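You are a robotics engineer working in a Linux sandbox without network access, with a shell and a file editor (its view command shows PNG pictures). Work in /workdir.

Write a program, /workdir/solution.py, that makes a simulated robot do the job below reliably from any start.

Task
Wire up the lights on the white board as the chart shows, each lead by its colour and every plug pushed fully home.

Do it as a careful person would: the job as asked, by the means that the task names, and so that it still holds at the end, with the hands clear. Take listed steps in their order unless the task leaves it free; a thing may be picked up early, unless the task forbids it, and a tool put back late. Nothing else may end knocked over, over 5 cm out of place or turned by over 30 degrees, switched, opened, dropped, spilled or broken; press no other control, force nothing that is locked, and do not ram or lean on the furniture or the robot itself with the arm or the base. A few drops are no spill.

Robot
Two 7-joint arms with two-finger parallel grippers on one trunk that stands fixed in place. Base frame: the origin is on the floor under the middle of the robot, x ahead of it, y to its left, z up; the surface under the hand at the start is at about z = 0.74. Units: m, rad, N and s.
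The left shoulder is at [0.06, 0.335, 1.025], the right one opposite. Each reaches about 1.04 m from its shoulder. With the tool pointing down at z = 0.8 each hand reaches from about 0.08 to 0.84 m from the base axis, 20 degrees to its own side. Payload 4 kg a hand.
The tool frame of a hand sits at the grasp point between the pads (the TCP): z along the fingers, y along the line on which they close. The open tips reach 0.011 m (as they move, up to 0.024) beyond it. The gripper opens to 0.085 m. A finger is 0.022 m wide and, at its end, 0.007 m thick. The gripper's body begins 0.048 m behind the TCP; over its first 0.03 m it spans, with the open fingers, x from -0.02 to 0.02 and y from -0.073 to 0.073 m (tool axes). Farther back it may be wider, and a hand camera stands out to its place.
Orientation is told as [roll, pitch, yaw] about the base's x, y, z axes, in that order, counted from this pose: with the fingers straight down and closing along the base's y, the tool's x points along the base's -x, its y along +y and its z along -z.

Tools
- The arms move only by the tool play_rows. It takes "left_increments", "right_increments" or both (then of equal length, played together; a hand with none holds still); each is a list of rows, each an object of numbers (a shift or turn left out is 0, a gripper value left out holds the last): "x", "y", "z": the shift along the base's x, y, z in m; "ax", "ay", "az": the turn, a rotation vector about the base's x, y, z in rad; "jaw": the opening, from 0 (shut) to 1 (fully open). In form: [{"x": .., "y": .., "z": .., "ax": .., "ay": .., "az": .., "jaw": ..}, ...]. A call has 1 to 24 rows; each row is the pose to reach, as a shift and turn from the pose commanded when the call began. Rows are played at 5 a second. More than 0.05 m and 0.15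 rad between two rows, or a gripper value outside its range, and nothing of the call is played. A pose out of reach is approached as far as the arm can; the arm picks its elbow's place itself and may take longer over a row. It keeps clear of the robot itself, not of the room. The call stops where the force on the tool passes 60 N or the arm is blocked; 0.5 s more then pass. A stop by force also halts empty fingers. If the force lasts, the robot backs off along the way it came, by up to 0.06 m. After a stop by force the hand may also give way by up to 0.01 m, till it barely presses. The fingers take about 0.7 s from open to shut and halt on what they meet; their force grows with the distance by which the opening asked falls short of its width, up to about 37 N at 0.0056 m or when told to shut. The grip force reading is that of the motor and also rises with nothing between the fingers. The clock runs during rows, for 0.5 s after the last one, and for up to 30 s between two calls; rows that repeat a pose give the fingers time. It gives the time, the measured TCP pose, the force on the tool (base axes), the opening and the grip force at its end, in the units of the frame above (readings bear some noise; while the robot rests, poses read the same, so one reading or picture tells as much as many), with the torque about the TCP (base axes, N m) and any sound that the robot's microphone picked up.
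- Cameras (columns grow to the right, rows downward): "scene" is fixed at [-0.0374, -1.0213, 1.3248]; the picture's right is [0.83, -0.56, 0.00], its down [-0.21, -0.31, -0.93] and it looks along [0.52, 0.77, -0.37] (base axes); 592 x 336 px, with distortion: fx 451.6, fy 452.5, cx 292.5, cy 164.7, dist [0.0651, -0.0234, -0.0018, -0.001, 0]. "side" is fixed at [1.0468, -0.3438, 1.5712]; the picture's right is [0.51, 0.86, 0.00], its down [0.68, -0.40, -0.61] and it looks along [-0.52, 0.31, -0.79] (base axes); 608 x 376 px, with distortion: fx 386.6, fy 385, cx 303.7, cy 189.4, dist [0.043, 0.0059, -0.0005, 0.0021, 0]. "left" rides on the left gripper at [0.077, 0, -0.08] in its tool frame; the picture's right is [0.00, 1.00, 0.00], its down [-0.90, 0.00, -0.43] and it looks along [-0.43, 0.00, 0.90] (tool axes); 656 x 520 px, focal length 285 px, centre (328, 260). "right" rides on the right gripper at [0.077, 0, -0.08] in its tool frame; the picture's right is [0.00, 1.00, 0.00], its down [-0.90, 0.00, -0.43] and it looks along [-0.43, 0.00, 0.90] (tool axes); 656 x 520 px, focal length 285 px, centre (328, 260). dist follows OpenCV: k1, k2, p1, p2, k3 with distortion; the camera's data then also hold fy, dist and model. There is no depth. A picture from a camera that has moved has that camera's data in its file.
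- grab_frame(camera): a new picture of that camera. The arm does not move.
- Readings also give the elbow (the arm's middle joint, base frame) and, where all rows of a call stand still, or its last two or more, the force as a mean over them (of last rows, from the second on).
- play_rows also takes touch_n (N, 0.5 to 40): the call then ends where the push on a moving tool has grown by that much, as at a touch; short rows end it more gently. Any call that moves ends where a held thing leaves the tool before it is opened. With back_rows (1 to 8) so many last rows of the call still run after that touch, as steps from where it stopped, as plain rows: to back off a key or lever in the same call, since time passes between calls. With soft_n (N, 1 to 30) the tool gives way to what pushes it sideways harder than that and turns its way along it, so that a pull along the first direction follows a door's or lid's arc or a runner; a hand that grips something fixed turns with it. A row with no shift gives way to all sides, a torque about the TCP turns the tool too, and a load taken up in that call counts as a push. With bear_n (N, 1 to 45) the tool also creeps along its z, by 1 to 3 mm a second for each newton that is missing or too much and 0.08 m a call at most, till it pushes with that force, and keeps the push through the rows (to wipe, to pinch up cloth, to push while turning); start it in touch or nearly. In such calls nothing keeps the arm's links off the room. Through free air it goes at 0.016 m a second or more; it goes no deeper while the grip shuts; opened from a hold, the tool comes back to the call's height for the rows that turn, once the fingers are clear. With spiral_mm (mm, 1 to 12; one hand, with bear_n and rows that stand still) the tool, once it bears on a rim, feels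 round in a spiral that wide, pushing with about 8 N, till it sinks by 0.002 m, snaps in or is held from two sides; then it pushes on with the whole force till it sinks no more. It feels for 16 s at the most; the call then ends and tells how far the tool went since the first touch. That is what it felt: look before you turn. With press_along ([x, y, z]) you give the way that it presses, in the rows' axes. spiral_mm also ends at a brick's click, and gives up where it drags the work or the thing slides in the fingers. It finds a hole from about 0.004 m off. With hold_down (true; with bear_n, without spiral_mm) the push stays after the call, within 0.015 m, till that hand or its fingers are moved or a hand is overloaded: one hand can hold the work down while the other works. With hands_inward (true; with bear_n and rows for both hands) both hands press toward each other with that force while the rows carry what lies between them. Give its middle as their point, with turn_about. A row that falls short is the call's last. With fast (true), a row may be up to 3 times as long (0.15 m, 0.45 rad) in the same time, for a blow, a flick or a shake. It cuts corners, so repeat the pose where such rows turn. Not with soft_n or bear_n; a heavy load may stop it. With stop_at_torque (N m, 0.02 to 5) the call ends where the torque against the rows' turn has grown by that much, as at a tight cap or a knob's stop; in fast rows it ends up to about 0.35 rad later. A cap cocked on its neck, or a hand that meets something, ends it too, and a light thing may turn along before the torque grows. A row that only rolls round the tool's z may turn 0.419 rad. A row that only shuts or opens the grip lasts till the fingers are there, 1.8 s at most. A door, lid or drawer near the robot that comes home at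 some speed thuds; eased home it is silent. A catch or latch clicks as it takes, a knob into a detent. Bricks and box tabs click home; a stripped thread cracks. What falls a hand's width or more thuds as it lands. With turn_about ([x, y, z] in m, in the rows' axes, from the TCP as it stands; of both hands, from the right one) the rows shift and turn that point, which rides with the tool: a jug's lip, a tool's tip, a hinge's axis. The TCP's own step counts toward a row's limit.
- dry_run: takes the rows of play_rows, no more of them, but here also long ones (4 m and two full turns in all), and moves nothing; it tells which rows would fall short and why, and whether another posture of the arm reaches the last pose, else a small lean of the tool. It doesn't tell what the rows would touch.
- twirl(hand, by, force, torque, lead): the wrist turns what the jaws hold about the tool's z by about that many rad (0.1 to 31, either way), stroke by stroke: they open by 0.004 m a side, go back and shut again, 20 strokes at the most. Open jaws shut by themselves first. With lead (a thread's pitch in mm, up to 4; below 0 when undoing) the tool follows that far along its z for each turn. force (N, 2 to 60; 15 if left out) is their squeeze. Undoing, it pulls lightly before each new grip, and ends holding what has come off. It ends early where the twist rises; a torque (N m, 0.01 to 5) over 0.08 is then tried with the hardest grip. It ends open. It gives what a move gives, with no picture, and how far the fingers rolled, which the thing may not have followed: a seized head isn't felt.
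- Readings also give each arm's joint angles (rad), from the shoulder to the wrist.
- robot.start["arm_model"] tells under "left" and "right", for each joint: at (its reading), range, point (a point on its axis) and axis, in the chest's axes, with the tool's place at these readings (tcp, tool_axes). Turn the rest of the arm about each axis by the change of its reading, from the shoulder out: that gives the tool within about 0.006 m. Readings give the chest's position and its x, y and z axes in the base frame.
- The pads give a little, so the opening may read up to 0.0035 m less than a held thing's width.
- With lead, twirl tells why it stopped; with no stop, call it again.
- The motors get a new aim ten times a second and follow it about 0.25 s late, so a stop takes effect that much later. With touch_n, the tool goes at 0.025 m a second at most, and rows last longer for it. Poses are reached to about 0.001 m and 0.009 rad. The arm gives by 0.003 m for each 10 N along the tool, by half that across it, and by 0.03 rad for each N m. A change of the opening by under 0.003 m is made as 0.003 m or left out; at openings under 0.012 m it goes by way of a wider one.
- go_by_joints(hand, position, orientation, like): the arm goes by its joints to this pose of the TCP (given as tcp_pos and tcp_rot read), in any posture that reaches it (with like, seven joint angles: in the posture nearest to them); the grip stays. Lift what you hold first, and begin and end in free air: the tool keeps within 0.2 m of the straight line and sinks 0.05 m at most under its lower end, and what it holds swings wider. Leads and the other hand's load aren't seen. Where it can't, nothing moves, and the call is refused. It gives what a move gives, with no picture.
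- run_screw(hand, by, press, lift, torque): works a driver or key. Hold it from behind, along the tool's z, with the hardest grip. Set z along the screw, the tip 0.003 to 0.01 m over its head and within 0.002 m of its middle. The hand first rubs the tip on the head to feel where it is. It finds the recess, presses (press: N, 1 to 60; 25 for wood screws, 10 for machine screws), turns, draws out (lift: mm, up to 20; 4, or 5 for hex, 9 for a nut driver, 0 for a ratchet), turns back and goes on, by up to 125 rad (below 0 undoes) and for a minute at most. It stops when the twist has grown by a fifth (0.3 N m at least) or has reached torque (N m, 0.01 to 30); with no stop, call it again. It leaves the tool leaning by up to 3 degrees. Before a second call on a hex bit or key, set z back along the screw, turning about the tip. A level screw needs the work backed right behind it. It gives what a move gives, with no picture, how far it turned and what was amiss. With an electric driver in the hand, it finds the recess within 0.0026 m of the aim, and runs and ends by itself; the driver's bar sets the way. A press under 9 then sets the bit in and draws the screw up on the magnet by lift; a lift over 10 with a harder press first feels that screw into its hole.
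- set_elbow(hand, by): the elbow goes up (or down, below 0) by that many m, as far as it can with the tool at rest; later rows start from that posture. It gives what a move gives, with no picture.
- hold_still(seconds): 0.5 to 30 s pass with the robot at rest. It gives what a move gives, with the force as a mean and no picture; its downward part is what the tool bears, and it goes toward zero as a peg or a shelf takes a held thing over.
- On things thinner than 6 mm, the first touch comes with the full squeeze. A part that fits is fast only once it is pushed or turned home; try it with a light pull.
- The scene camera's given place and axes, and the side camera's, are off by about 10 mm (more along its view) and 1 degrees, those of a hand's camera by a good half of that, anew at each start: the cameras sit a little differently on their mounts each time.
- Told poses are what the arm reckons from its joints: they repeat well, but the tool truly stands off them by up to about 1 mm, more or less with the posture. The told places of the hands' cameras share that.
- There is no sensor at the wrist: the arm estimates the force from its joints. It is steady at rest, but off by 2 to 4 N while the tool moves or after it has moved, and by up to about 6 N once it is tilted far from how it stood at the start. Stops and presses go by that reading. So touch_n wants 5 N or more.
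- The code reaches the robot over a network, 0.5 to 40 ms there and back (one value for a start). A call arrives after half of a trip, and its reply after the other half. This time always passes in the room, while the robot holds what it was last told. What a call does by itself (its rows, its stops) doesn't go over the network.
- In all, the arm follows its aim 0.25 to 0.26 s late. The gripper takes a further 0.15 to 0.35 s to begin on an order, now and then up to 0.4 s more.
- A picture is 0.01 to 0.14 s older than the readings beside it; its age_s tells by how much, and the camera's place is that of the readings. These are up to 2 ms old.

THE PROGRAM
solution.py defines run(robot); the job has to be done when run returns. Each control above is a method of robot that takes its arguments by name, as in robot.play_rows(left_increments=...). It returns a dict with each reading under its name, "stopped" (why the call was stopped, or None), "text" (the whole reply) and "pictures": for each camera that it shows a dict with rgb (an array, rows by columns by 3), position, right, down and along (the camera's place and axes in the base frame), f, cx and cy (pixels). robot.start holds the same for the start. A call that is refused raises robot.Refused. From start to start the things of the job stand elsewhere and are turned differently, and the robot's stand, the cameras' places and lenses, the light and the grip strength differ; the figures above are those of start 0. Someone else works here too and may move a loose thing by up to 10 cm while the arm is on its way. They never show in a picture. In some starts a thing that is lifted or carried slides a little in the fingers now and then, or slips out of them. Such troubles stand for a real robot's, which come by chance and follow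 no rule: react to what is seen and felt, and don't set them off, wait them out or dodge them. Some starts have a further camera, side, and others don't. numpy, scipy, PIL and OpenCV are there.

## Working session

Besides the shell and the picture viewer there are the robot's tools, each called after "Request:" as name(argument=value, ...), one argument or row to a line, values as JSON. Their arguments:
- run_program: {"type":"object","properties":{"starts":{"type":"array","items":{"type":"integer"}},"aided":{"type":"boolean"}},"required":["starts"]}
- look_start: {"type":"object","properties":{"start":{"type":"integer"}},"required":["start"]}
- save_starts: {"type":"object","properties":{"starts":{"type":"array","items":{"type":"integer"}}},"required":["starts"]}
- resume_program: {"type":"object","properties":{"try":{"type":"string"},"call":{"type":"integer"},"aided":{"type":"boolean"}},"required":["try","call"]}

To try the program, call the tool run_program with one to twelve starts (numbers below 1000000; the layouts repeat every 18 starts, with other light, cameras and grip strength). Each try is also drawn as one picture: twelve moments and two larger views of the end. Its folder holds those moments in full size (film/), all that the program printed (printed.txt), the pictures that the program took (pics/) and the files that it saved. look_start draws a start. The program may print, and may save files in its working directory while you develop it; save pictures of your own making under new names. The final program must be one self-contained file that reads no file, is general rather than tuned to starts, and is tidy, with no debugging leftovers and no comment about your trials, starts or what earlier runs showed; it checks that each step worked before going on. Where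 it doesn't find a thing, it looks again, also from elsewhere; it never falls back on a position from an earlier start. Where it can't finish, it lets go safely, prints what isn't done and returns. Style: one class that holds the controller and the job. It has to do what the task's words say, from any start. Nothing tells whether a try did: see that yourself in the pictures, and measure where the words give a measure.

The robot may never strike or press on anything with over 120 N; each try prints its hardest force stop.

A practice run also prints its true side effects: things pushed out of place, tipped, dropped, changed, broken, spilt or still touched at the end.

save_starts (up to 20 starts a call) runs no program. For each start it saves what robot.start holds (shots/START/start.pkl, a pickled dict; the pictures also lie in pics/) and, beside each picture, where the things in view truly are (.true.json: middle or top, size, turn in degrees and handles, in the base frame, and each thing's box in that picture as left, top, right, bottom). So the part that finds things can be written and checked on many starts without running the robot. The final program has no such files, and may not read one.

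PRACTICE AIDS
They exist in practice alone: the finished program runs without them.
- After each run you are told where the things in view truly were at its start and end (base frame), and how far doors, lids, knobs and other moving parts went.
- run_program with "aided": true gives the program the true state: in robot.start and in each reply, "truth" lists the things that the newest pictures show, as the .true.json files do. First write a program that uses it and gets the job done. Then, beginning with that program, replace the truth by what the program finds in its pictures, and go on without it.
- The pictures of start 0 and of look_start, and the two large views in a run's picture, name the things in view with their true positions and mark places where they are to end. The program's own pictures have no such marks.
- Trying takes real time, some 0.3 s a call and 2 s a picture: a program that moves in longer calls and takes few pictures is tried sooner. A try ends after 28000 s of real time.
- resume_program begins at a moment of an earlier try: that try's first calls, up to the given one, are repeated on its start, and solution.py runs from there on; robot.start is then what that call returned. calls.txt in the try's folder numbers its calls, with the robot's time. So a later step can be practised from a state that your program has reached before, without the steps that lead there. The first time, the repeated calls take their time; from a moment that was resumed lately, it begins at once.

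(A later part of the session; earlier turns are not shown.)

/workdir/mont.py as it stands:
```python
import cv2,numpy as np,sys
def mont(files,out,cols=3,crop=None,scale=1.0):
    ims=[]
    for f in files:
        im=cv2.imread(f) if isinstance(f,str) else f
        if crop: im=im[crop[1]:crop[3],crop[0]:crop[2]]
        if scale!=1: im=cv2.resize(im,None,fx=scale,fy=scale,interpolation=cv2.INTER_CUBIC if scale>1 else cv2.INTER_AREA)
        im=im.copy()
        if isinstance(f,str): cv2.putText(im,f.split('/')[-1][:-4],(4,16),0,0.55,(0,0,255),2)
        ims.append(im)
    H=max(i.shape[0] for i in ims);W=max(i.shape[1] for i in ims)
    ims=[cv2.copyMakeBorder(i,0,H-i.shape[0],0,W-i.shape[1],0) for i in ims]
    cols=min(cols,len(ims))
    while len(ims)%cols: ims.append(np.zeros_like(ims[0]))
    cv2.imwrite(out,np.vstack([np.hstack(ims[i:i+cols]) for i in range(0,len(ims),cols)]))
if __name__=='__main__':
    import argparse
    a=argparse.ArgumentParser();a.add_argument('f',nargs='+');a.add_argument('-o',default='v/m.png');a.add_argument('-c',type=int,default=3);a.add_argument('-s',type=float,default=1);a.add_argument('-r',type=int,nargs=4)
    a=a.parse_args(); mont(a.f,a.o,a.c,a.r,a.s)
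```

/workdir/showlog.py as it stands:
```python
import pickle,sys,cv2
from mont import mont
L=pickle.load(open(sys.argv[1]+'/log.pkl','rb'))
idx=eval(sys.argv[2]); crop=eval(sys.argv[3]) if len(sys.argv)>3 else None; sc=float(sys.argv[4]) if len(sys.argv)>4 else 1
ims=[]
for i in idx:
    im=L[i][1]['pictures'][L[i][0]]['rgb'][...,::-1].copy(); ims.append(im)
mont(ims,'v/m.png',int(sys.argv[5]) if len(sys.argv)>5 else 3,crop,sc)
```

View /workdir/v/m2.png

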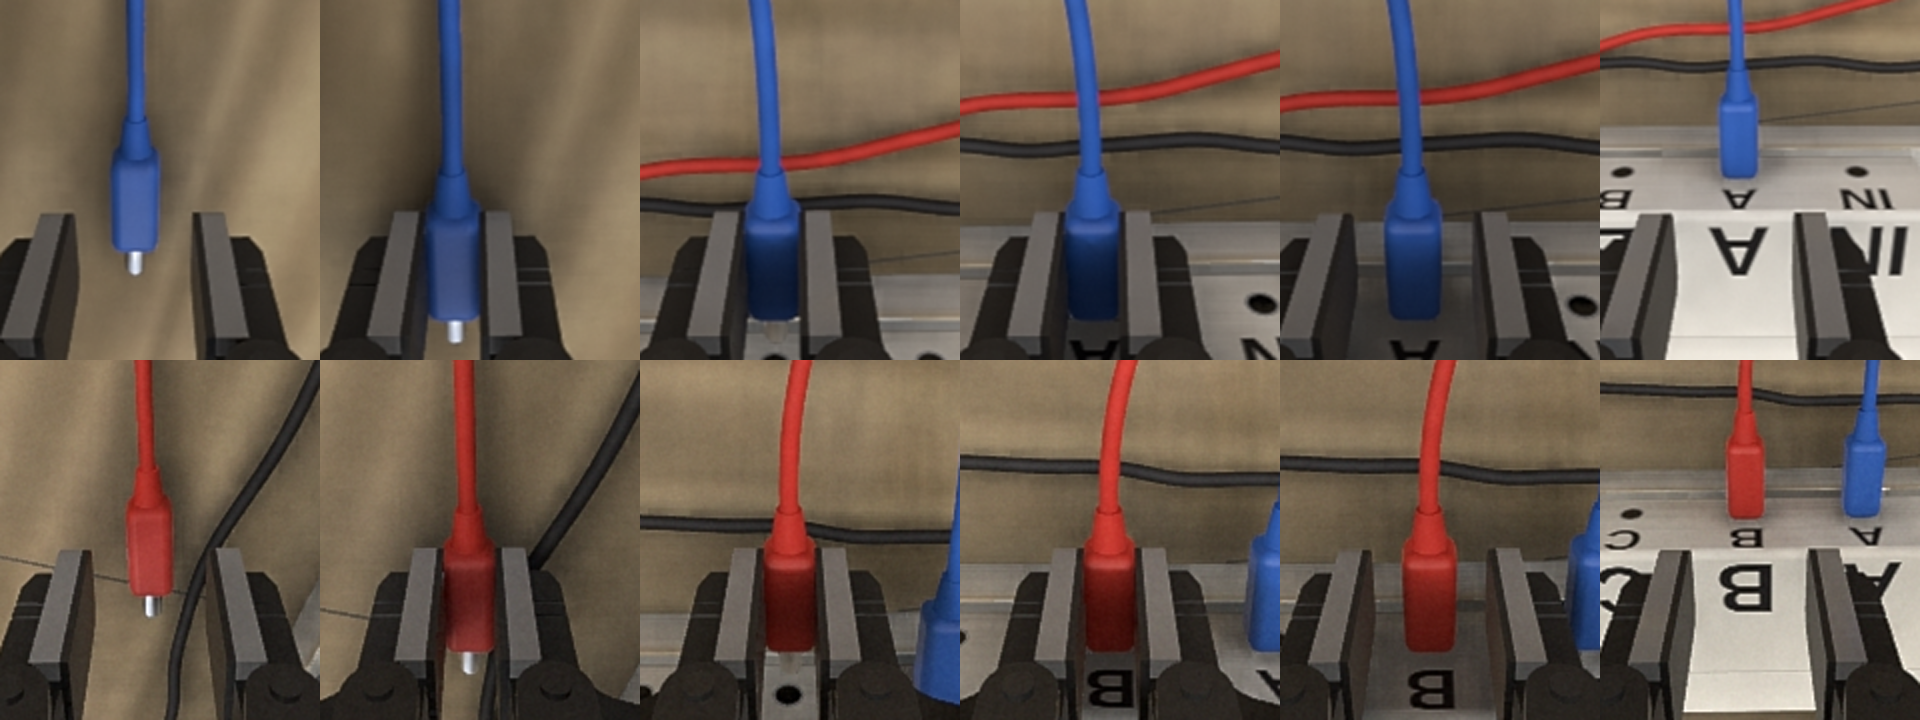

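View /workdir/v/m.png

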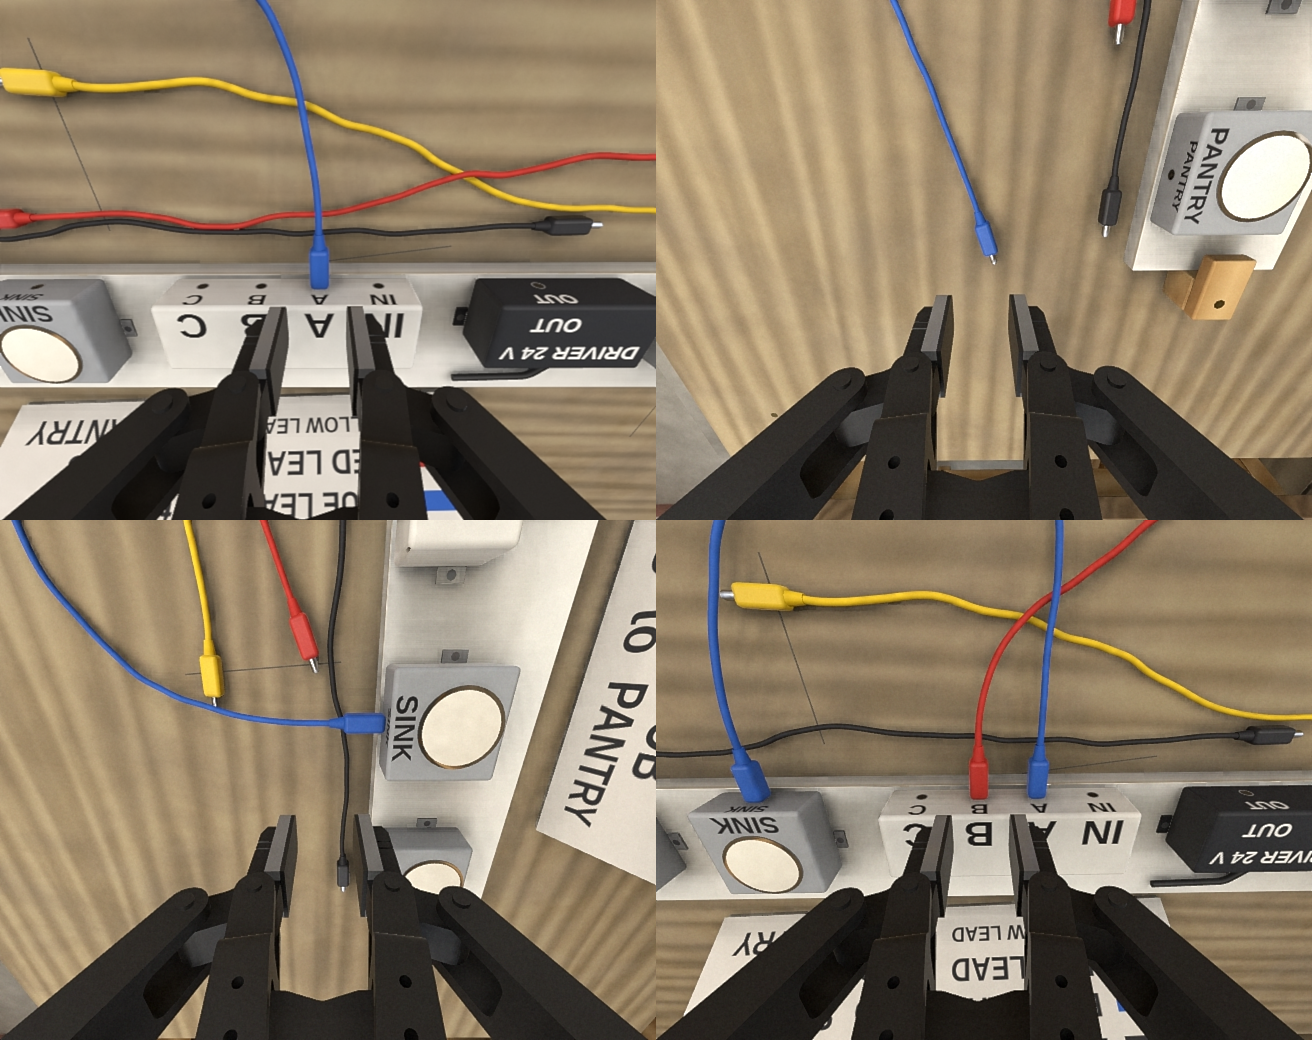

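```bash
cd /workdir; cat > solution.py <<'E'
import numpy as np, time, pickle
from scipy.spatial.transform import Rotation as Ro
np.set_printoptions(precision=4,suppress=True,linewidth=200)
class C:
    def __init__(s,robot):
        s.r=robot; s.last=robot.start; s.log=[]
    def pose(s,h): return np.array(s.last[h+'_tcp_pos']),Ro.from_euler('xyz',s.last[h+'_tcp_rot'])
    def rows(s,T,n=None):
        D={}
        for h,(p,rpy) in T.items():
            p0,Ra=s.pose(h); D[h]=np.r_[np.array(p)-p0,(Ro.from_euler('xyz',rpy)*Ra.inv()).as_rotvec()]
        n=n or int(max(max(1,np.ceil(np.linalg.norm(d[:3])/0.04),np.ceil(np.linalg.norm(d[3:])/0.13)) for d in D.values()))
        return {h+'_increments':[dict(zip(('x','y','z','ax','ay','az'),map(float,d*min(i,n)/n))) for i in range(1,n+2)] for h,d in D.items()}
    def go(s,T):
        s.last=o=s.r.play_rows(**s.rows(T))
        for h in T: print(h,T[h],o[h+'_tcp_pos'],o[h+'_tcp_rot'],o[h+'_joint angles'],o['stopped'])
    def pic(s,h):
        o=s.r.grab_frame(camera=h); s.log.append((h,o,s.last))
def run(robot):
    c=C(robot)
    c.go({'left':((0.52,0.17,0.93),(0,-0.4,0)),'right':((0.52,-0.17,0.93),(0,-0.4,0))}); c.pic('left'); c.pic('right')
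    c.go({'left':((0.58,0.2,0.95),(0,0,0)),'right':((0.58,-0.2,0.95),(0,0,0))}); c.pic('left'); c.pic('right')
    c.go({'left':((0.42,0.2,0.95),(0,0,0)),'right':((0.42,-0.2,0.95),(0,0,0))}); c.pic('left'); c.pic('right')
    if abs(robot.start['left_tcp_pos'][0]-0.4333)<1e-4:
      for h,sg in (('left',1),('right',-1)):
        for y in (0.15,0.22,0.3,0.36):
            out=[]
            for x in (0.26,0.28,0.3,0.32,0.34):
                o=robot.dry_run(**c.rows({h:((x,sg*y,0.766),(0,0,sg*1.57))},16))
                out.append(o['text'])
            print(h,y,[t[:110] for t in out])
      print(o)
    pickle.dump(c.log,open('log.pkl','wb'))
E
```

```text
(no output)
```

Request:
run_program(
  starts=[0],
  aided=true,
)

```text
start 0: the program ran to its end; ended at 6 s after 49 calls; force stops 0; side effects: none; picture: runs/004_start0/film.png
truly, at the start (base frame, m): black lead middle [0.657, -0.121, 0.743]; black plug middle [0.653, 0.131, 0.746], turned 40.0 degrees; black plug middle [0.661, -0.372, 0.746], turned -162.0 degrees; blue lead middle [0.514, -0.147, 0.743]; blue plug middle [0.462, 0.1, 0.746], turned -119.0 degrees; blue plug middle [0.566, -0.393, 0.746], turned -125.0 degrees; red lead middle [0.631, -0.001, 0.744]; red plug middle [0.607, 0.249, 0.746], turned 170.0 degrees; red plug middle [0.647, -0.251, 0.746], turned -14.0 degrees; yellow lead middle [0.612, 0.053, 0.743]; yellow plug middle [0.652, 0.299, 0.746], turned -131.0 degrees; yellow plug middle [0.569, -0.193, 0.746], turned -94.0 degrees
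truly, at the end (base frame, m): black lead middle [0.657, -0.121, 0.743]; black plug middle [0.653, 0.131, 0.746], turned 40.0 degrees; black plug middle [0.661, -0.372, 0.746], turned -162.0 degrees; blue lead middle [0.514, -0.147, 0.743]; blue plug middle [0.462, 0.1, 0.746], turned -119.0 degrees; blue plug middle [0.566, -0.393, 0.746], turned -125.0 degrees; red lead middle [0.631, -0.001, 0.744]; red plug middle [0.607, 0.249, 0.746], turned 170.0 degrees; red plug middle [0.647, -0.251, 0.746], turned -14.0 degrees; yellow lead middle [0.612, 0.053, 0.743]; yellow plug middle [0.652, 0.299, 0.746], turned -131.0 degrees; yellow plug middle [0.569, -0.193, 0.746], turned -94.0 degrees
 shoulder); short by 0.016', 'right hand would fall short: row 16, 17 (row 16: joint 4 at its end (1 is at the shoulder); short by 0.014 m a', 'every row is in reach', 'every row is in reach', 'every row is in reach']
right 0.36 ['right hand would fall short: row 14, 15, 16, 17 (row 14: joint 4 at its end (1 is at the shoulder); short by 0', 'right hand would fall short: row 16, 17 (row 16: joint 4 at its end (1 is at the shoulder); short by 0.016 m a', 'every row is in reach', 'every row is in reach', 'every row is in reach']
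{'stopped': None, 'text': 'every row is in reach', 'every row is in reach': '', 'truth': [{'name': 'black lead', 'centre': [0.657, -0.121, 0.743], 'corners': [[0.653, 0.11, 0.746], [0.661, -0.352, 0.746], [0.661, -0.352, 0.746], [0.653, 0.11, 0.746]], 'top_z': 0.746}, {'name': 'black plug', 'centre': [0.653, 0.131, 0.746], 'size': [0.012, 0.012, 0.046], 'yaw': 40.0, 'tilt': 90, 'foot_top_z': [0.74, 0.752]}, {'name': 'black plug', 'centre': [0.661, -0.372, 0.746], 'size': [0.012, 0.012, 0.046], 'yaw': -162.0, 'tilt': 90, 'foot_top_z': [0.74, 0.752]}, {'name': 'blue lead', 'centre': [0.514, -0.147, 0.743], 'corners': [[0.467, 0.079, 0.746], [0.561, -0.373, 0.746], [0.561, -0.373, 0.746], [0.467, 0.079, 0.746]], 'top_z': 0.746}, {'name': 'blue plug', 'centre': [0.462, 0.1, 0.746], 'size': [0.012, 0.012, 0.046], 'yaw': -119.0, 'tilt': 90, 'foot_top_z': [0.74, 0.752]}, {'name': 'blue plug', 'centre': [0.566, -0.393, 0.746], 'size': [0.012, 0.012, 0.046], 'yaw': -125.0, 'tilt': 90, 'foot_top_z': [0.74, 0.752]}, {'name': 'red lead', 'centre': [0.631, -0.001, 0.744], 'corners': [[0.607, 0.228, 0.746], [0.646, -0.23, 0.746], [0.646, -0.23, 0.746], [0.607, 0.228, 0.746]], 'top_z': 0.746}, {'name': 'red plug', 'centre': [0.607, 0.249, 0.746], 'size': [0.012, 0.012, 0.046], 'yaw': 170.0, 'tilt': 90, 'foot_top_z': [0.74, 0.752]}, {'name': 'red plug', 'centre': [0.647, -0.251, 0.746], 'size': [0.012, 0.012, 0.046], 'yaw': -14.0, 'tilt': 90, 'foot_top_z': [0.74, 0.752]}, {'name': 'yellow lead', 'centre': [0.612, 0.053, 0.743], 'corners': [[0.57, -0.172, 0.746], [0.57, -0.172, 0.746], [0.651, 0.278, 0.746], [0.651, 0.278, 0.746]], 'top_z': 0.746}, {'name': 'yellow plug', 'centre': [0.652, 0.299, 0.746], 'size': [0.012, 0.012, 0.046], 'yaw': -131.0, 'tilt': 90, 'foot_top_z': [0.74, 0.752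]}, {'name': 'yellow plug', 'centre': [0.569, -0.193, 0.746], 'size': [0.012, 0.012, 0.046], 'yaw': -94.0, 'tilt': 90, 'foot_top_z': [0.74, 0.752]}], 'pictures': {}}
```

```bash
cd /workdir; grep -E "^(left|right) 0" runs/004_start0/printed.txt | python3 -c "
import sys,re
for l in sys.stdin:
    h,y,r=l.split(' ',2); print(h,y,['ok' if 'every' in t else 'X' for t in eval(r)])"; head -6 runs/004_start0/printed.txt; python3 showlog.py runs/004_start0 "[1,0,3,2,5,4]" None 0.8 2
```

```text
left 0.15 ['ok', 'ok', 'ok', 'ok', 'ok']
left 0.22 ['ok', 'ok', 'ok', 'ok', 'ok']
left 0.3 ['X', 'X', 'ok', 'ok', 'ok']
left 0.36 ['X', 'X', 'ok', 'ok', 'ok']
right 0.15 ['ok', 'ok', 'ok', 'ok', 'ok']
right 0.22 ['ok', 'ok', 'ok', 'ok', 'ok']
right 0.3 ['X', 'X', 'ok', 'ok', 'ok']
right 0.36 ['X', 'X', 'ok', 'ok', 'ok']
left ((0.52, 0.17, 0.93), (0, -0.4, 0)) [0.5204, 0.1697, 0.9292] [-0.005, -0.4, 0.003] [0.164, 0.363, -0.351, 1.946, 0.581, 0.562, 2.217] None
right ((0.52, -0.17, 0.93), (0, -0.4, 0)) [0.5191, -0.17, 0.9297] [-0.002, -0.4, 0.004] [-0.279, 0.552, -1.03, 1.93, 1.037, 0.824, 1.834] None
left ((0.58, 0.2, 0.95), (0, 0, 0)) [0.5802, 0.1995, 0.9511] [0.005, 0.0, -0.002] [-0.042, 0.675, -0.532, 1.299, 0.344, 1.26, 2.642] None
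right ((0.58, -0.2, 0.95), (0, 0, 0)) [0.5807, -0.2005, 0.9501] [0.004, -0.002, -0.004] [-0.264, 0.85, -1.072, 1.292, 0.731, 1.403, 2.375] None
left ((0.42, 0.2, 0.95), (0, 0, 0)) [0.4192, 0.2007, 0.9489] [0.0, 0.0, -0.002] [-0.136, 0.353, -0.628, 1.843, 0.241, 1.023, 2.553] None
right ((0.42, -0.2, 0.95), (0, 0, 0)) [0.4199, -0.2001, 0.9502] [-0.004, 0.005, 0.0] [-0.468, 0.593, -1.237, 1.822, 0.607, 1.183, 2.171] None
```

View /workdir/v/m.png

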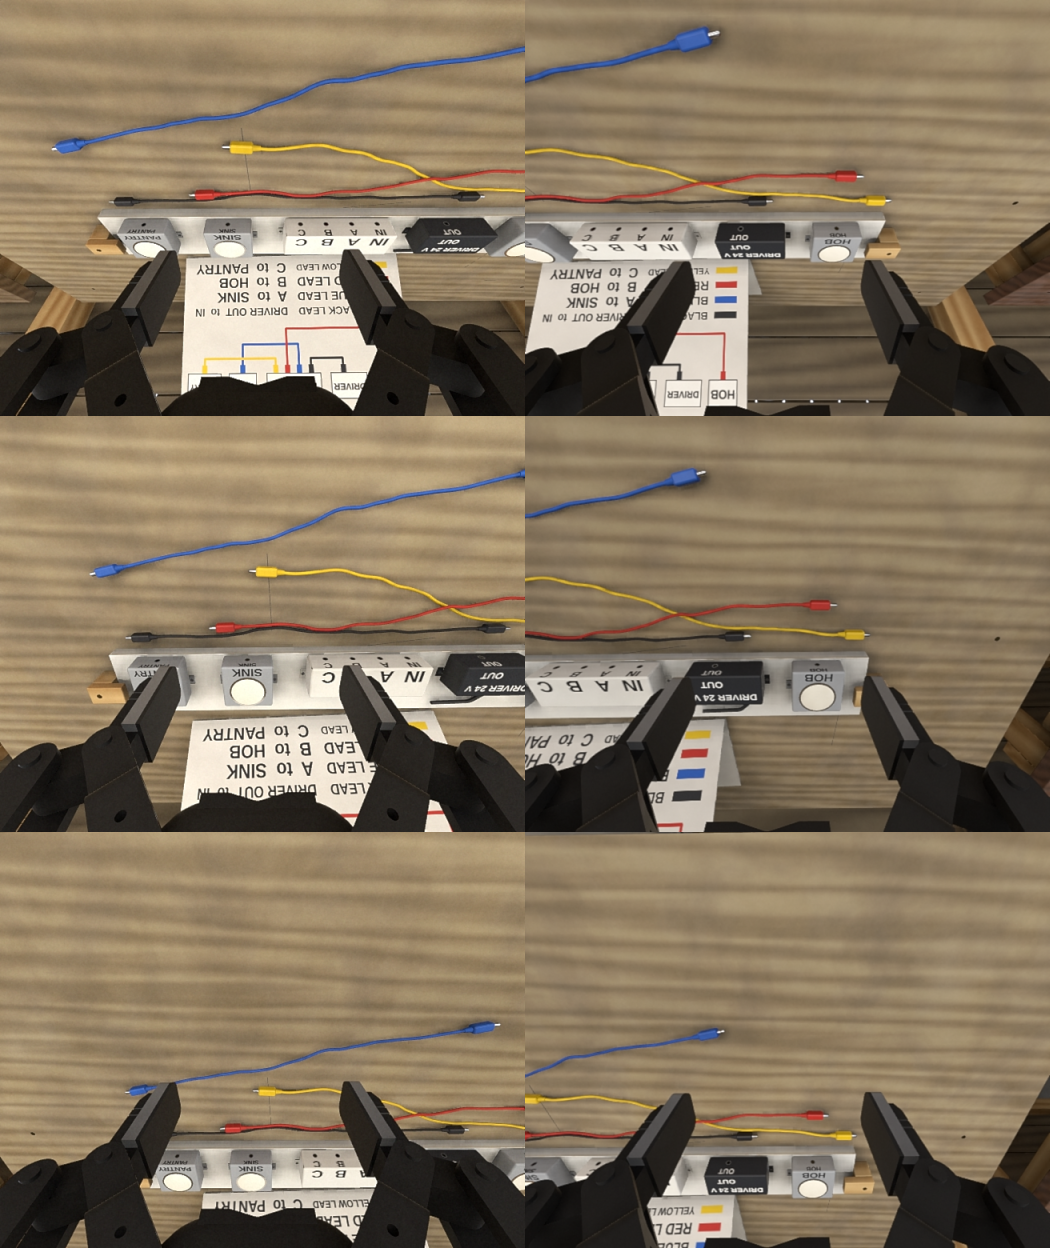

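Request:
save_starts(
  starts=[18,19,20,21,22,23,24,25,26,27,28,29,30,31,32,33,34,35,36,37],
)

```text
shots/18: start.pkl, pics/000_scene.true.json, pics/000_right.true.json, pics/000_left.true.json, pics/000_side.true.json
shots/19: start.pkl, pics/000_scene.true.json, pics/000_right.true.json, pics/000_left.true.json, pics/000_side.true.json
shots/20: start.pkl, pics/000_scene.true.json, pics/000_right.true.json, pics/000_left.true.json, pics/000_side.true.json
shots/21: start.pkl, pics/000_scene.true.json, pics/000_right.true.json, pics/000_left.true.json, pics/000_side.true.json
shots/22: start.pkl, pics/000_scene.true.json, pics/000_right.true.json, pics/000_left.true.json, pics/000_side.true.json
shots/23: start.pkl, pics/000_scene.true.json, pics/000_right.true.json, pics/000_left.true.json, pics/000_side.true.json
shots/24: start.pkl, pics/000_scene.true.json, pics/000_right.true.json, pics/000_left.true.json, pics/000_side.true.json
shots/25: start.pkl, pics/000_scene.true.json, pics/000_right.true.json, pics/000_left.true.json, pics/000_side.true.json
shots/26: start.pkl, pics/000_scene.true.json, pics/000_right.true.json, pics/000_left.true.json, pics/000_side.true.json
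shots/27: start.pkl, pics/000_scene.true.json, pics/000_right.true.json, pics/000_left.true.json, pics/000_side.true.json
shots/28: start.pkl, pics/000_scene.true.json, pics/000_right.true.json, pics/000_left.true.json, pics/000_side.true.json
shots/29: start.pkl, pics/000_scene.true.json, pics/000_right.true.json, pics/000_left.true.json, pics/000_side.true.json
shots/30: start.pkl, pics/000_scene.true.json, pics/000_right.true.json, pics/000_left.true.json, pics/000_side.true.json
shots/31: start.pkl, pics/000_scene.true.json, pics/000_right.true.json, pics/000_left.true.json, pics/000_side.true.json
shots/32: start.pkl, pics/000_scene.true.json, pics/000_right.true.json, pics/000_left.true.json, pics/000_side.true.json
shots/33: start.pkl, pics/000_scene.true.json, pics/000_right.true.json, pics/000_left.true.json, pics/000_side.true.json
shots/34: start.pkl, pics/000_scene.true.json, pics/000_right.true.json, pics/000_left.true.json, pics/000_side.true.json
shots/35: start.pkl, pics/000_scene.true.json, pics/000_right.true.json, pics/000_left.true.json, pics/000_side.true.json
shots/36: start.pkl, pics/000_scene.true.json, pics/000_right.true.json, pics/000_left.true.json, pics/000_side.true.json
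shots/37: start.pkl, pics/000_scene.true.json, pics/000_right.true.json, pics/000_left.true.json, pics/000_side.true.json
```

```bash
cd /workdir; cat > col0.py <<'E'
import pickle,json,numpy as np,cv2,glob
np.set_printoptions(precision=2,suppress=True,linewidth=200)
plot=np.full((800,1400,3),255,np.uint8)
C={'red':(0,0,255),'blue':(255,0,0),'yellow':(0,190,220),'black':(0,0,0),'wood':(0,150,0)}
def put(f,c):
    cv2.circle(plot,(int(300+f[0]*200),int(400-f[1]*200)),2 if c!='wood' else 1,C[c],-1)
    cv2.circle(plot,(int(1100+f[2]*180),int(400-(f[1]-f[0])*150)),2 if c!='wood' else 1,C[c],-1)
W=[]
for s in range(38):
    d=pickle.load(open(f'shots/{s}/start.pkl','rb'))
    for h in('left','right'):
        p=d['pictures'][h]; im=cv2.GaussianBlur(p['rgb'].astype(np.float32),(0,0),0.7)
        L=np.log(im+8)
        reg=L[120:230,200:460].reshape(-1,3); wood=np.median(reg,0); W.append(np.exp(wood)-8)
        F=lambda l:np.array([(l-wood)[0]-(l-wood)[1],(l-wood)[2]-(l-wood)[1],(l-wood).mean()])
        for l in L[100:170:9,150:500:30].reshape(-1,3): put(F(l),'wood')
        for t in json.load(open(f'shots/{s}/pics/000_{h}.true.json'))['things']:
            if 'plug' in t['name'] and 'box' in t:
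                b=t['box']; u,v=(b[0]+b[2])//2,(b[1]+b[3])//2
                if v<295 and 5<u<650:
                    for dv in(-1,0,1): put(F(L[v+dv,u]),t['name'].split()[0])
for x in np.arange(-1.5,1.6,.5):
    cv2.line(plot,(int(300+x*200),0),(int(300+x*200),800),(200,200,200)); cv2.line(plot,(0,int(400-x*200)),(650,int(400-x*200)),(200,200,200)); cv2.line(plot,(int(1100+x*180),0),(int(1100+x*180),800),(200,200,200)); cv2.line(plot,(750,int(400-x*150)),(1400,int(400-x*150)),(200,200,200))
cv2.imwrite('v/m.png',plot); W=np.array(W); print(W.min(0),W.max(0)); print(np.percentile(W[:,0]/W[:,1],[0,10,50,90,100]),np.percentile(W[:,2]/W[:,1],[0,10,50,90,100]))
print([s for s in range(38) if 'side' not in pickle.load(open(f'shots/{s}/start.pkl','rb'))['pictures']])
L=pickle.load(open('runs/003_start0/log.pkl','rb'))
from scipy.spatial.transform import Rotation as Ro
np.set_printoptions(precision=4)
for h,o,l in L[::3]:
    if h=='side': continue
    p=o['pictures'][h]; R=Ro.from_euler('xyz',l[h+'_tcp_rot']).as_matrix()@np.diag([-1.,1,-1]); print(h,R.T@(p['position']-l[h+'_tcp_pos']),R.T@p['along'],R.T@p['right'])
E
python3 col0.py
```

```text
[115.09  96.81  76.52] [170.5  150.47 120.94]
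[1.07 1.11 1.15 1.19 1.27] [0.74 0.76 0.78 0.8  0.84]
[]
left [ 0.0765 -0.0001 -0.0794] [-0.4298 -0.0005  0.9029] [-0.0004  1.      0.0002]
left [ 0.0768 -0.0001 -0.0792] [-0.4302  0.0002  0.9027] [-0.0009  1.     -0.0007]
left [ 0.0769 -0.0003 -0.0792] [-0.4297  0.0005  0.9031] [-0.0002  1.     -0.0007]
right [ 0.0787 -0.0005 -0.0801] [-0.4311 -0.0003  0.9024] [-0.0004  1.0001  0.0001]
right [ 0.0775  0.0013 -0.0803] [-0.4301 -0.0014  0.9027] [-0.0012  1.      0.001 ]
right [ 0.0775  0.0014 -0.0803] [-0.4297 -0.0003  0.9029] [-0.0015  1.     -0.0005]
left [ 0.0767 -0.0002 -0.0792] [-0.4292  0.001   0.9033] [ 0.      1.     -0.0012]
left [ 0.0766 -0.0002 -0.0794] [-0.4299  0.      0.9029] [-0.      1.     -0.0001]
left [ 0.0769 -0.0001 -0.0792] [-0.4299 -0.0003  0.9028] [-0.0015  1.     -0.0004]
right [ 0.0779 -0.0009 -0.0803] [-0.4306 -0.0002  0.9025] [0.0004 1.     0.0005]
right [ 0.0784 -0.0003 -0.08  ] [-0.431  -0.001   0.9024] [-0.0015  1.0001  0.0005]
right [ 0.0776  0.0014 -0.0804] [-0.4289 -0.0018  0.9034] [-0.0013  1.      0.0013]
```

View /workdir/v/m.png

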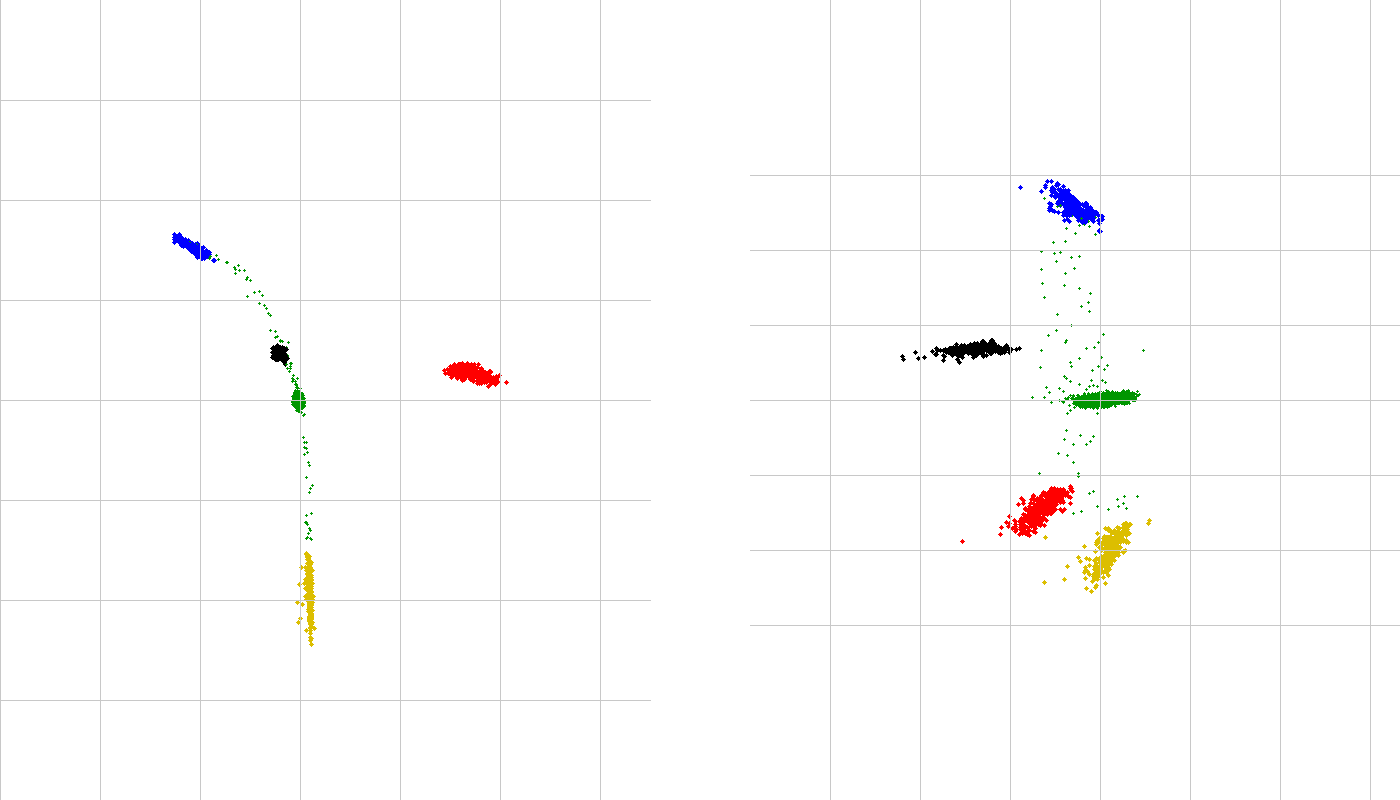

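```bash
cd /workdir; cat > core.py <<'E'
"""Wire up the lights on the white board as its chart shows."""
from types import SimpleNamespace

import cv2
import numpy as np
from scipy.optimize import least_squares
from scipy.spatial.transform import Rotation

# The chart: each lead's left and right socket, as the robot sees them.
CHART = {"black": ("OUT", "IN"), "blue": ("A", "SINK"), "red": ("HOB", "B"), "yellow": ("C", "PANTRY")}
# The board: how far each socket lies to the left of socket B.
SOCKETS = {"HOB": 0.319, "OUT": 0.179, "IN": 0.076, "A": 0.038, "B": 0.0, "C": -0.038,
           "SINK": -0.146, "PANTRY": -0.271}
TABLE_Z = 0.74
SOCKET_Z = TABLE_Z + 0.031
SIDE = {"left": 1, "right": -1}
TOOL_DOWN = np.diag([-1.0, 1.0, -1.0])
CAMERA_AT = np.array([0.077, 0.0, -0.08])
JAW = 0.085


class Wiring:
    def __init__(self, robot):
        self.robot = robot
        self.reading = robot.start
        self.yaw = {hand: robot.start[hand + "_tcp_rot"][2] for hand in SIDE}
        self.mount = {hand: np.zeros(6) for hand in SIDE}
        self.board = {}

    # ------------------------------------------------------------------ motion

    def play(self, rows, **options):
        """Play each hand's rows together and keep the reading."""
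        self.reading = self.robot.play_rows(**{hand + "_increments": r for hand, r in rows.items()}, **options)
        for hand in rows:
            self.yaw[hand] += self.wrap(self.reading[hand + "_tcp_rot"][2] - self.yaw[hand])
        return self.reading

    def pose(self, hand):
        """The measured pose as x, y, z, roll, pitch and a yaw that counts on past half a turn."""
        return np.r_[self.reading[hand + "_tcp_pos"], self.reading[hand + "_tcp_rot"][:2], self.yaw[hand]]

    @staticmethod
    def wrap(angle):
        return (angle + np.pi) % (2 * np.pi) - np.pi

    @staticmethod
    def aim(position, yaw, pitch=0.0):
        return np.r_[position, 0.0, pitch, yaw]

    def move(self, goals, step=0.04, width=None, **options):
        """Take the hands straight to their poses. Tells whether they got there unstopped."""
        while True:
            starts = {hand: self.pose(hand) for hand in goals}
            ways = {hand: goals[hand] - starts[hand] for hand in goals}
            count = int(np.ceil(max(max(np.linalg.norm(w[:3]) / step, np.linalg.norm(w[3:]) / 0.13, 1)
                                    for w in ways.values())))
            rows = {}
            for hand, way in ways.items():
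                back = Rotation.from_euler("xyz", starts[hand][3:]).inv()
                rows[hand] = []
                for i in range(1, min(count, 22) + 1):
                    part = way * i / count
                    turn = (Rotation.from_euler("xyz", starts[hand][3:] + part[3:]) * back).as_rotvec()
                    row = dict(zip(("x", "y", "z", "ax", "ay", "az"), map(float, np.r_[part[:3], turn])))
                    if width is not None:
                        row["jaw"] = width / JAW
                    rows[hand].append(row)
            if self.play(rows, **options)["stopped"]:
                return False
            if count <= 22:
                return True
            if any(np.linalg.norm(goals[h] - self.pose(h)) > np.linalg.norm(ways[h]) - 1e-3 > 0.05 for h in goals):
                return False

    # ----------------------------------------------------------------- cameras

    def look(self, hand):
        """A new picture of a hand's camera, with the camera's told pose."""
        picture = self.robot.grab_frame(camera=hand)["pictures"][hand]
        pose = self.pose(hand)
        tool = Rotation.from_euler("xyz", pose[3:]).as_matrix() @ TOOL_DOWN
        return SimpleNamespace(hand=hand, rgb=picture["rgb"].astype(np.float32), tcp=pose[:3], tool=tool,
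                               told=np.array(picture["position"]),
                               axes=np.column_stack([picture["right"], picture["down"], picture["along"]]),
                               f=picture["f"], centre=np.array([picture["cx"], picture["cy"]]))

    def camera(self, view, mount=None):
        """The place and axes of a view's camera, with its mounting error taken out."""
        mount = self.mount[view.hand] if mount is None else mount
        return (view.told + view.axes @ mount[:3],
                view.axes @ Rotation.from_rotvec(mount[3:]).as_matrix())

    def project(self, view, points, mount=None):
        place, axes = self.camera(view, mount)
        seen = (np.asarray(points) - place) @ axes
        return view.centre + view.f * seen[..., :2] / np.maximum(seen[..., 2:], 1e-3)

    def on_level(self, view, pixels, z):
        """Where the rays through these pixels meet the level z."""
        place, axes = self.camera(view)
        flat = (np.asarray(pixels, float) - view.centre) / view.f
        rays = flat @ axes[:, :2].T + axes[:, 2]
        return place + rays * (z - place[2]) / np.minimum(rays[..., 2:], -1e-3)

    @staticmethod
    def sample(image, pixels):
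        pixels = pixels.astype(np.float32)
        return cv2.remap(image, pixels[..., 0], pixels[..., 1], cv2.INTER_LINEAR)

    def clear_of_fingers(self, view, pixels):
        """Which pixels lie in the picture and above the fingertips."""
        tips = self.project(view, view.tcp + view.tool @ [0.014, 0.0, 0.026])[1]
        return ((pixels[..., 0] > 1) & (pixels[..., 0] < view.rgb.shape[1] - 2)
                & (pixels[..., 1] > 1) & (pixels[..., 1] < tips))

    # ------------------------------------------------------------------- board

    def at_board(self, hand, back, left, z, board=None):
        """The point that lies so far before the sockets' faces and so far left of socket B."""
        x, y, yaw = self.board[hand] if board is None else board
        return np.array([x - back * np.cos(yaw) - left * np.sin(yaw),
                         y - back * np.sin(yaw) + left * np.cos(yaw), z])

    def socket(self, hand, name, board=None):
        return self.at_board(hand, 0.0, SOCKETS[name], SOCKET_Z, board)

    def dark_dots(self, view):
        """Small dark spots that have a light ground all round, and how clear each is."""
        grey = cv2.GaussianBlur(view.rgb.mean(axis=2), (0, 0), 0.8)
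        ring = np.zeros((11, 15), np.uint8)
        cv2.ellipse(ring, (7, 5), (6, 4), 0, 0, 360, 1)
        clear = 1 - grey / np.maximum(cv2.erode(grey, ring), 30)
        rows, columns = np.nonzero((clear > 0.25) & (clear >= cv2.dilate(clear, np.ones((5, 5)))))
        best = np.argsort(-clear[rows, columns])[:60]
        return np.column_stack([columns, rows])[best], clear[rows, columns][best]

    def match_board(self, view):
        """The sockets' row among the dark dots of a view: the board's pose and each socket's pixel."""
        pixels, clear = self.dark_dots(view)
        dots = self.on_level(view, pixels, SOCKET_Z)[:, :2]
        names = [name for name in SOCKETS if name != "OUT"]
        lefts = np.array([SOCKETS[name] for name in names])
        best, found = 0.0, None
        for one, other in ((p, q) for p in dots for q in dots if p[1] - q[1] > 0.1):
            length = np.linalg.norm(one - other)
            if abs(one[0] - other[0]) > 0.5 * length:
                continue
            for i, j in zip(*np.nonzero(np.abs((lefts[:, None] - lefts) / length - 1) < 0.07)):
                along = (one - other) / (lefts[i] - lefts[j])
                row = one + np.outer(lefts - lefts[i], along)
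                gaps = np.linalg.norm(row[:, None] - dots, axis=2)
                nearest, hit = gaps.argmin(axis=1), gaps.min(axis=1) < 0.004
                score = clear[nearest][hit].sum()
                if hit.sum() >= 5 and score > best:
                    best = score
                    found = (np.r_[one - lefts[i] * along, np.arctan2(-along[0], along[1])],
                             {name: pixels[k] for name, k, ok in zip(names, nearest, hit) if ok})
        return found

    def find_hole(self, view, name, reach):
        """The pixel of a socket's hole, searched on its face within reach of where it should be."""
        cell = 0.00025
        offsets = np.arange(-round((reach + 0.005) / cell), round((reach + 0.005) / cell) + 1) * cell
        middle = self.socket(view.hand, name)
        left = self.socket(view.hand, "HOB") - self.socket(view.hand, "PANTRY")
        face = middle + offsets[None, :, None] * left / np.linalg.norm(left) + np.outer(offsets, [0, 0, 1])[:, None]
        pixels = self.project(view, face)
        sight = middle - self.camera(view)[0]
        square = np.dot(sight, middle - self.at_board(view.hand, 1.0, SOCKETS[name], SOCKET_Z))
        if not self.clear_of_fingers(view, pixels).all() or square < 0.35 * np.linalg.norm(sight):
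            return None
        radius = np.hypot(*np.mgrid[-20:21, -20:21]) * cell
        light = (radius > 0.003) & (radius < 0.004) if name == "OUT" else radius > 0.003
        pattern = cv2.GaussianBlur(light.astype(np.float32), (0, 0), 1.6)
        fit = cv2.matchTemplate(self.sample(view.rgb.mean(axis=2), pixels), pattern, cv2.TM_CCOEFF_NORMED)
        row, column = np.unravel_index(fit.argmax(), fit.shape)
        if fit[row, column] < 0.75 or min(row, column) == 0 or max(row, column) == len(fit) - 1:
            return None
        weight = np.maximum(fit - fit[row, column] + 0.05, 0)
        return (pixels[20:-20, 20:-20] * weight[..., None]).sum(axis=(0, 1)) / weight.sum()

    def adjust(self, hand, sightings):
        """Fit the camera's mounting error and the board's pose to all holes seen so far."""
        def misfit(values):
            mount, board, drifts = values[:6], values[6:9], values[9:].reshape(-1, 3)
            errors = [mount[:3] / 0.005, mount[3:] / 0.01, drifts.ravel() / 0.0004]
            for (view, holes, spread), drift in zip(sightings, drifts):
                points = [self.socket(hand, name, board) + drift for name in holes]
                errors.append((self.project(view, points, mount) - list(holes.values())).ravel() / spread)
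            return np.concatenate(errors)

        guess = np.r_[self.mount[hand], self.board[hand], np.zeros(3 * len(sightings))]
        fit = least_squares(misfit, guess, x_scale=0.001, loss="soft_l1", f_scale=2.0)
        self.mount[hand], self.board[hand] = fit.x[:6], fit.x[6:9]
        return np.sqrt(np.mean(fit.fun ** 2))

    def find_board(self, hand):
        """Find the board, then look at its holes from near by to calibrate the hand's camera."""
        side = SIDE[hand]
        for x, y in ((0.52, 0.12), (0.46, 0.12), (0.6, 0.12), (0.52, 0.0), (0.52, 0.25), (0.4, 0.05)):
            self.move({hand: self.aim([x, side * y, TABLE_Z + 0.19], 0.0, -0.45)})
            view = self.look(hand)
            found = self.match_board(view)
            if not found:
                continue
            self.board[hand], holes = found
            sightings = [(view, holes, 0.7)]
            self.adjust(hand, sightings)
            for back, left, height, yaw, pitch, reach in (
                    (0.06, 0.04, 0.12, 0.0, -0.4, 0.009), (0.0, 0.02, 0.10, 0.0, 0.0, 0.006),
                    (0.08, 0.08, 0.10, 1.4, 0.0, 0.008), (0.0, 0.2, 0.10, 0.0, 0.0, 0.005)):
                place = self.at_board(hand, back, side * left + 0.02, TABLE_Z + height)
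                self.move({hand: self.aim(place, self.board[hand][2] + side * yaw, pitch)})
                view = self.look(hand)
                holes = {name: self.find_hole(view, name, reach) for name in SOCKETS}
                holes = {name: pixel for name, pixel in holes.items() if pixel is not None}
                if holes:
                    sightings.append((view, holes, 0.2))
                    error = self.adjust(hand, sightings)
            self.sightings = sightings
            if len(sightings) >= 4 and sum(len(s[1]) for s in sightings) >= 14 and error < 2:
                return
            self.mount[hand] = np.zeros(6)
            self.move({hand: self.aim(np.r_[self.pose(hand)[:2], TABLE_Z + 0.19], 0.0)})
        raise RuntimeError("the board's sockets were not found")
E
cat > devtail.py <<'E'

import pickle as _pickle, time as _time, traceback as _tb
class Rec:
    def __init__(s, robot):
        s.r = robot; s.start = robot.start; s.Refused = robot.Refused; s.log = []; s.notes = []
    def __getattr__(s, name):
        def f(**k):
            t = _time.process_time()
            try:
                o = getattr(s.r, name)(**k)
            except s.Refused as e:
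                s.log.append((name, k, {'refused': str(e)})); raise
            s.log.append((name, k, o)); return o
        return f
    def note(s, *a):
        s.notes.append('[%d] ' % len(s.log) + ' '.join(str(x) for x in a))
    def dump(s):
        for n, k, o in s.log:
            for p in o.get('pictures', {}).values():
                if not isinstance(p['rgb'], bytes): p['rgb'] = cv2.imencode('.png', p['rgb'])[1].tobytes()
        _pickle.dump((s.start, s.log), open('rec.pkl', 'wb'))
        open('notes.txt', 'w').write('\n'.join(s.notes) + '\n')
def run(robot):
    np.set_printoptions(precision=4, suppress=True, linewidth=200)
    r = Rec(robot)
    try:
        trial(r)
    except Exception:
        print(_tb.format_exc()[-600:])
    finally:
        r.dump()
E
cat > t_cal.py <<'E'

def trial(r):
    w = Wiring(r)
    w.move({h: w.aim([0.45, s * 0.35, 1.0], 0) for h, s in SIDE.items()})
    for h, s in SIDE.items():
        w.find_board(h)
        r.note(h, w.board[h], w.mount[h], [list(x[1]) for x in w.sightings])
        w.move({h: w.aim([0.5, s * 0.35, 1.0], 0)})
    for back, pitch in ((0.10, -0.05), (0.28, 0)):
        w.move({h: w.aim(w.at_board(h, back, s * 0.23 + 0.02, 0.98), 0, pitch) for h, s in SIDE.items()})
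        w.look('left'); w.look('right')
E
cat core.py devtail.py t_cal.py > solution.py
```

```text
(no output)
```

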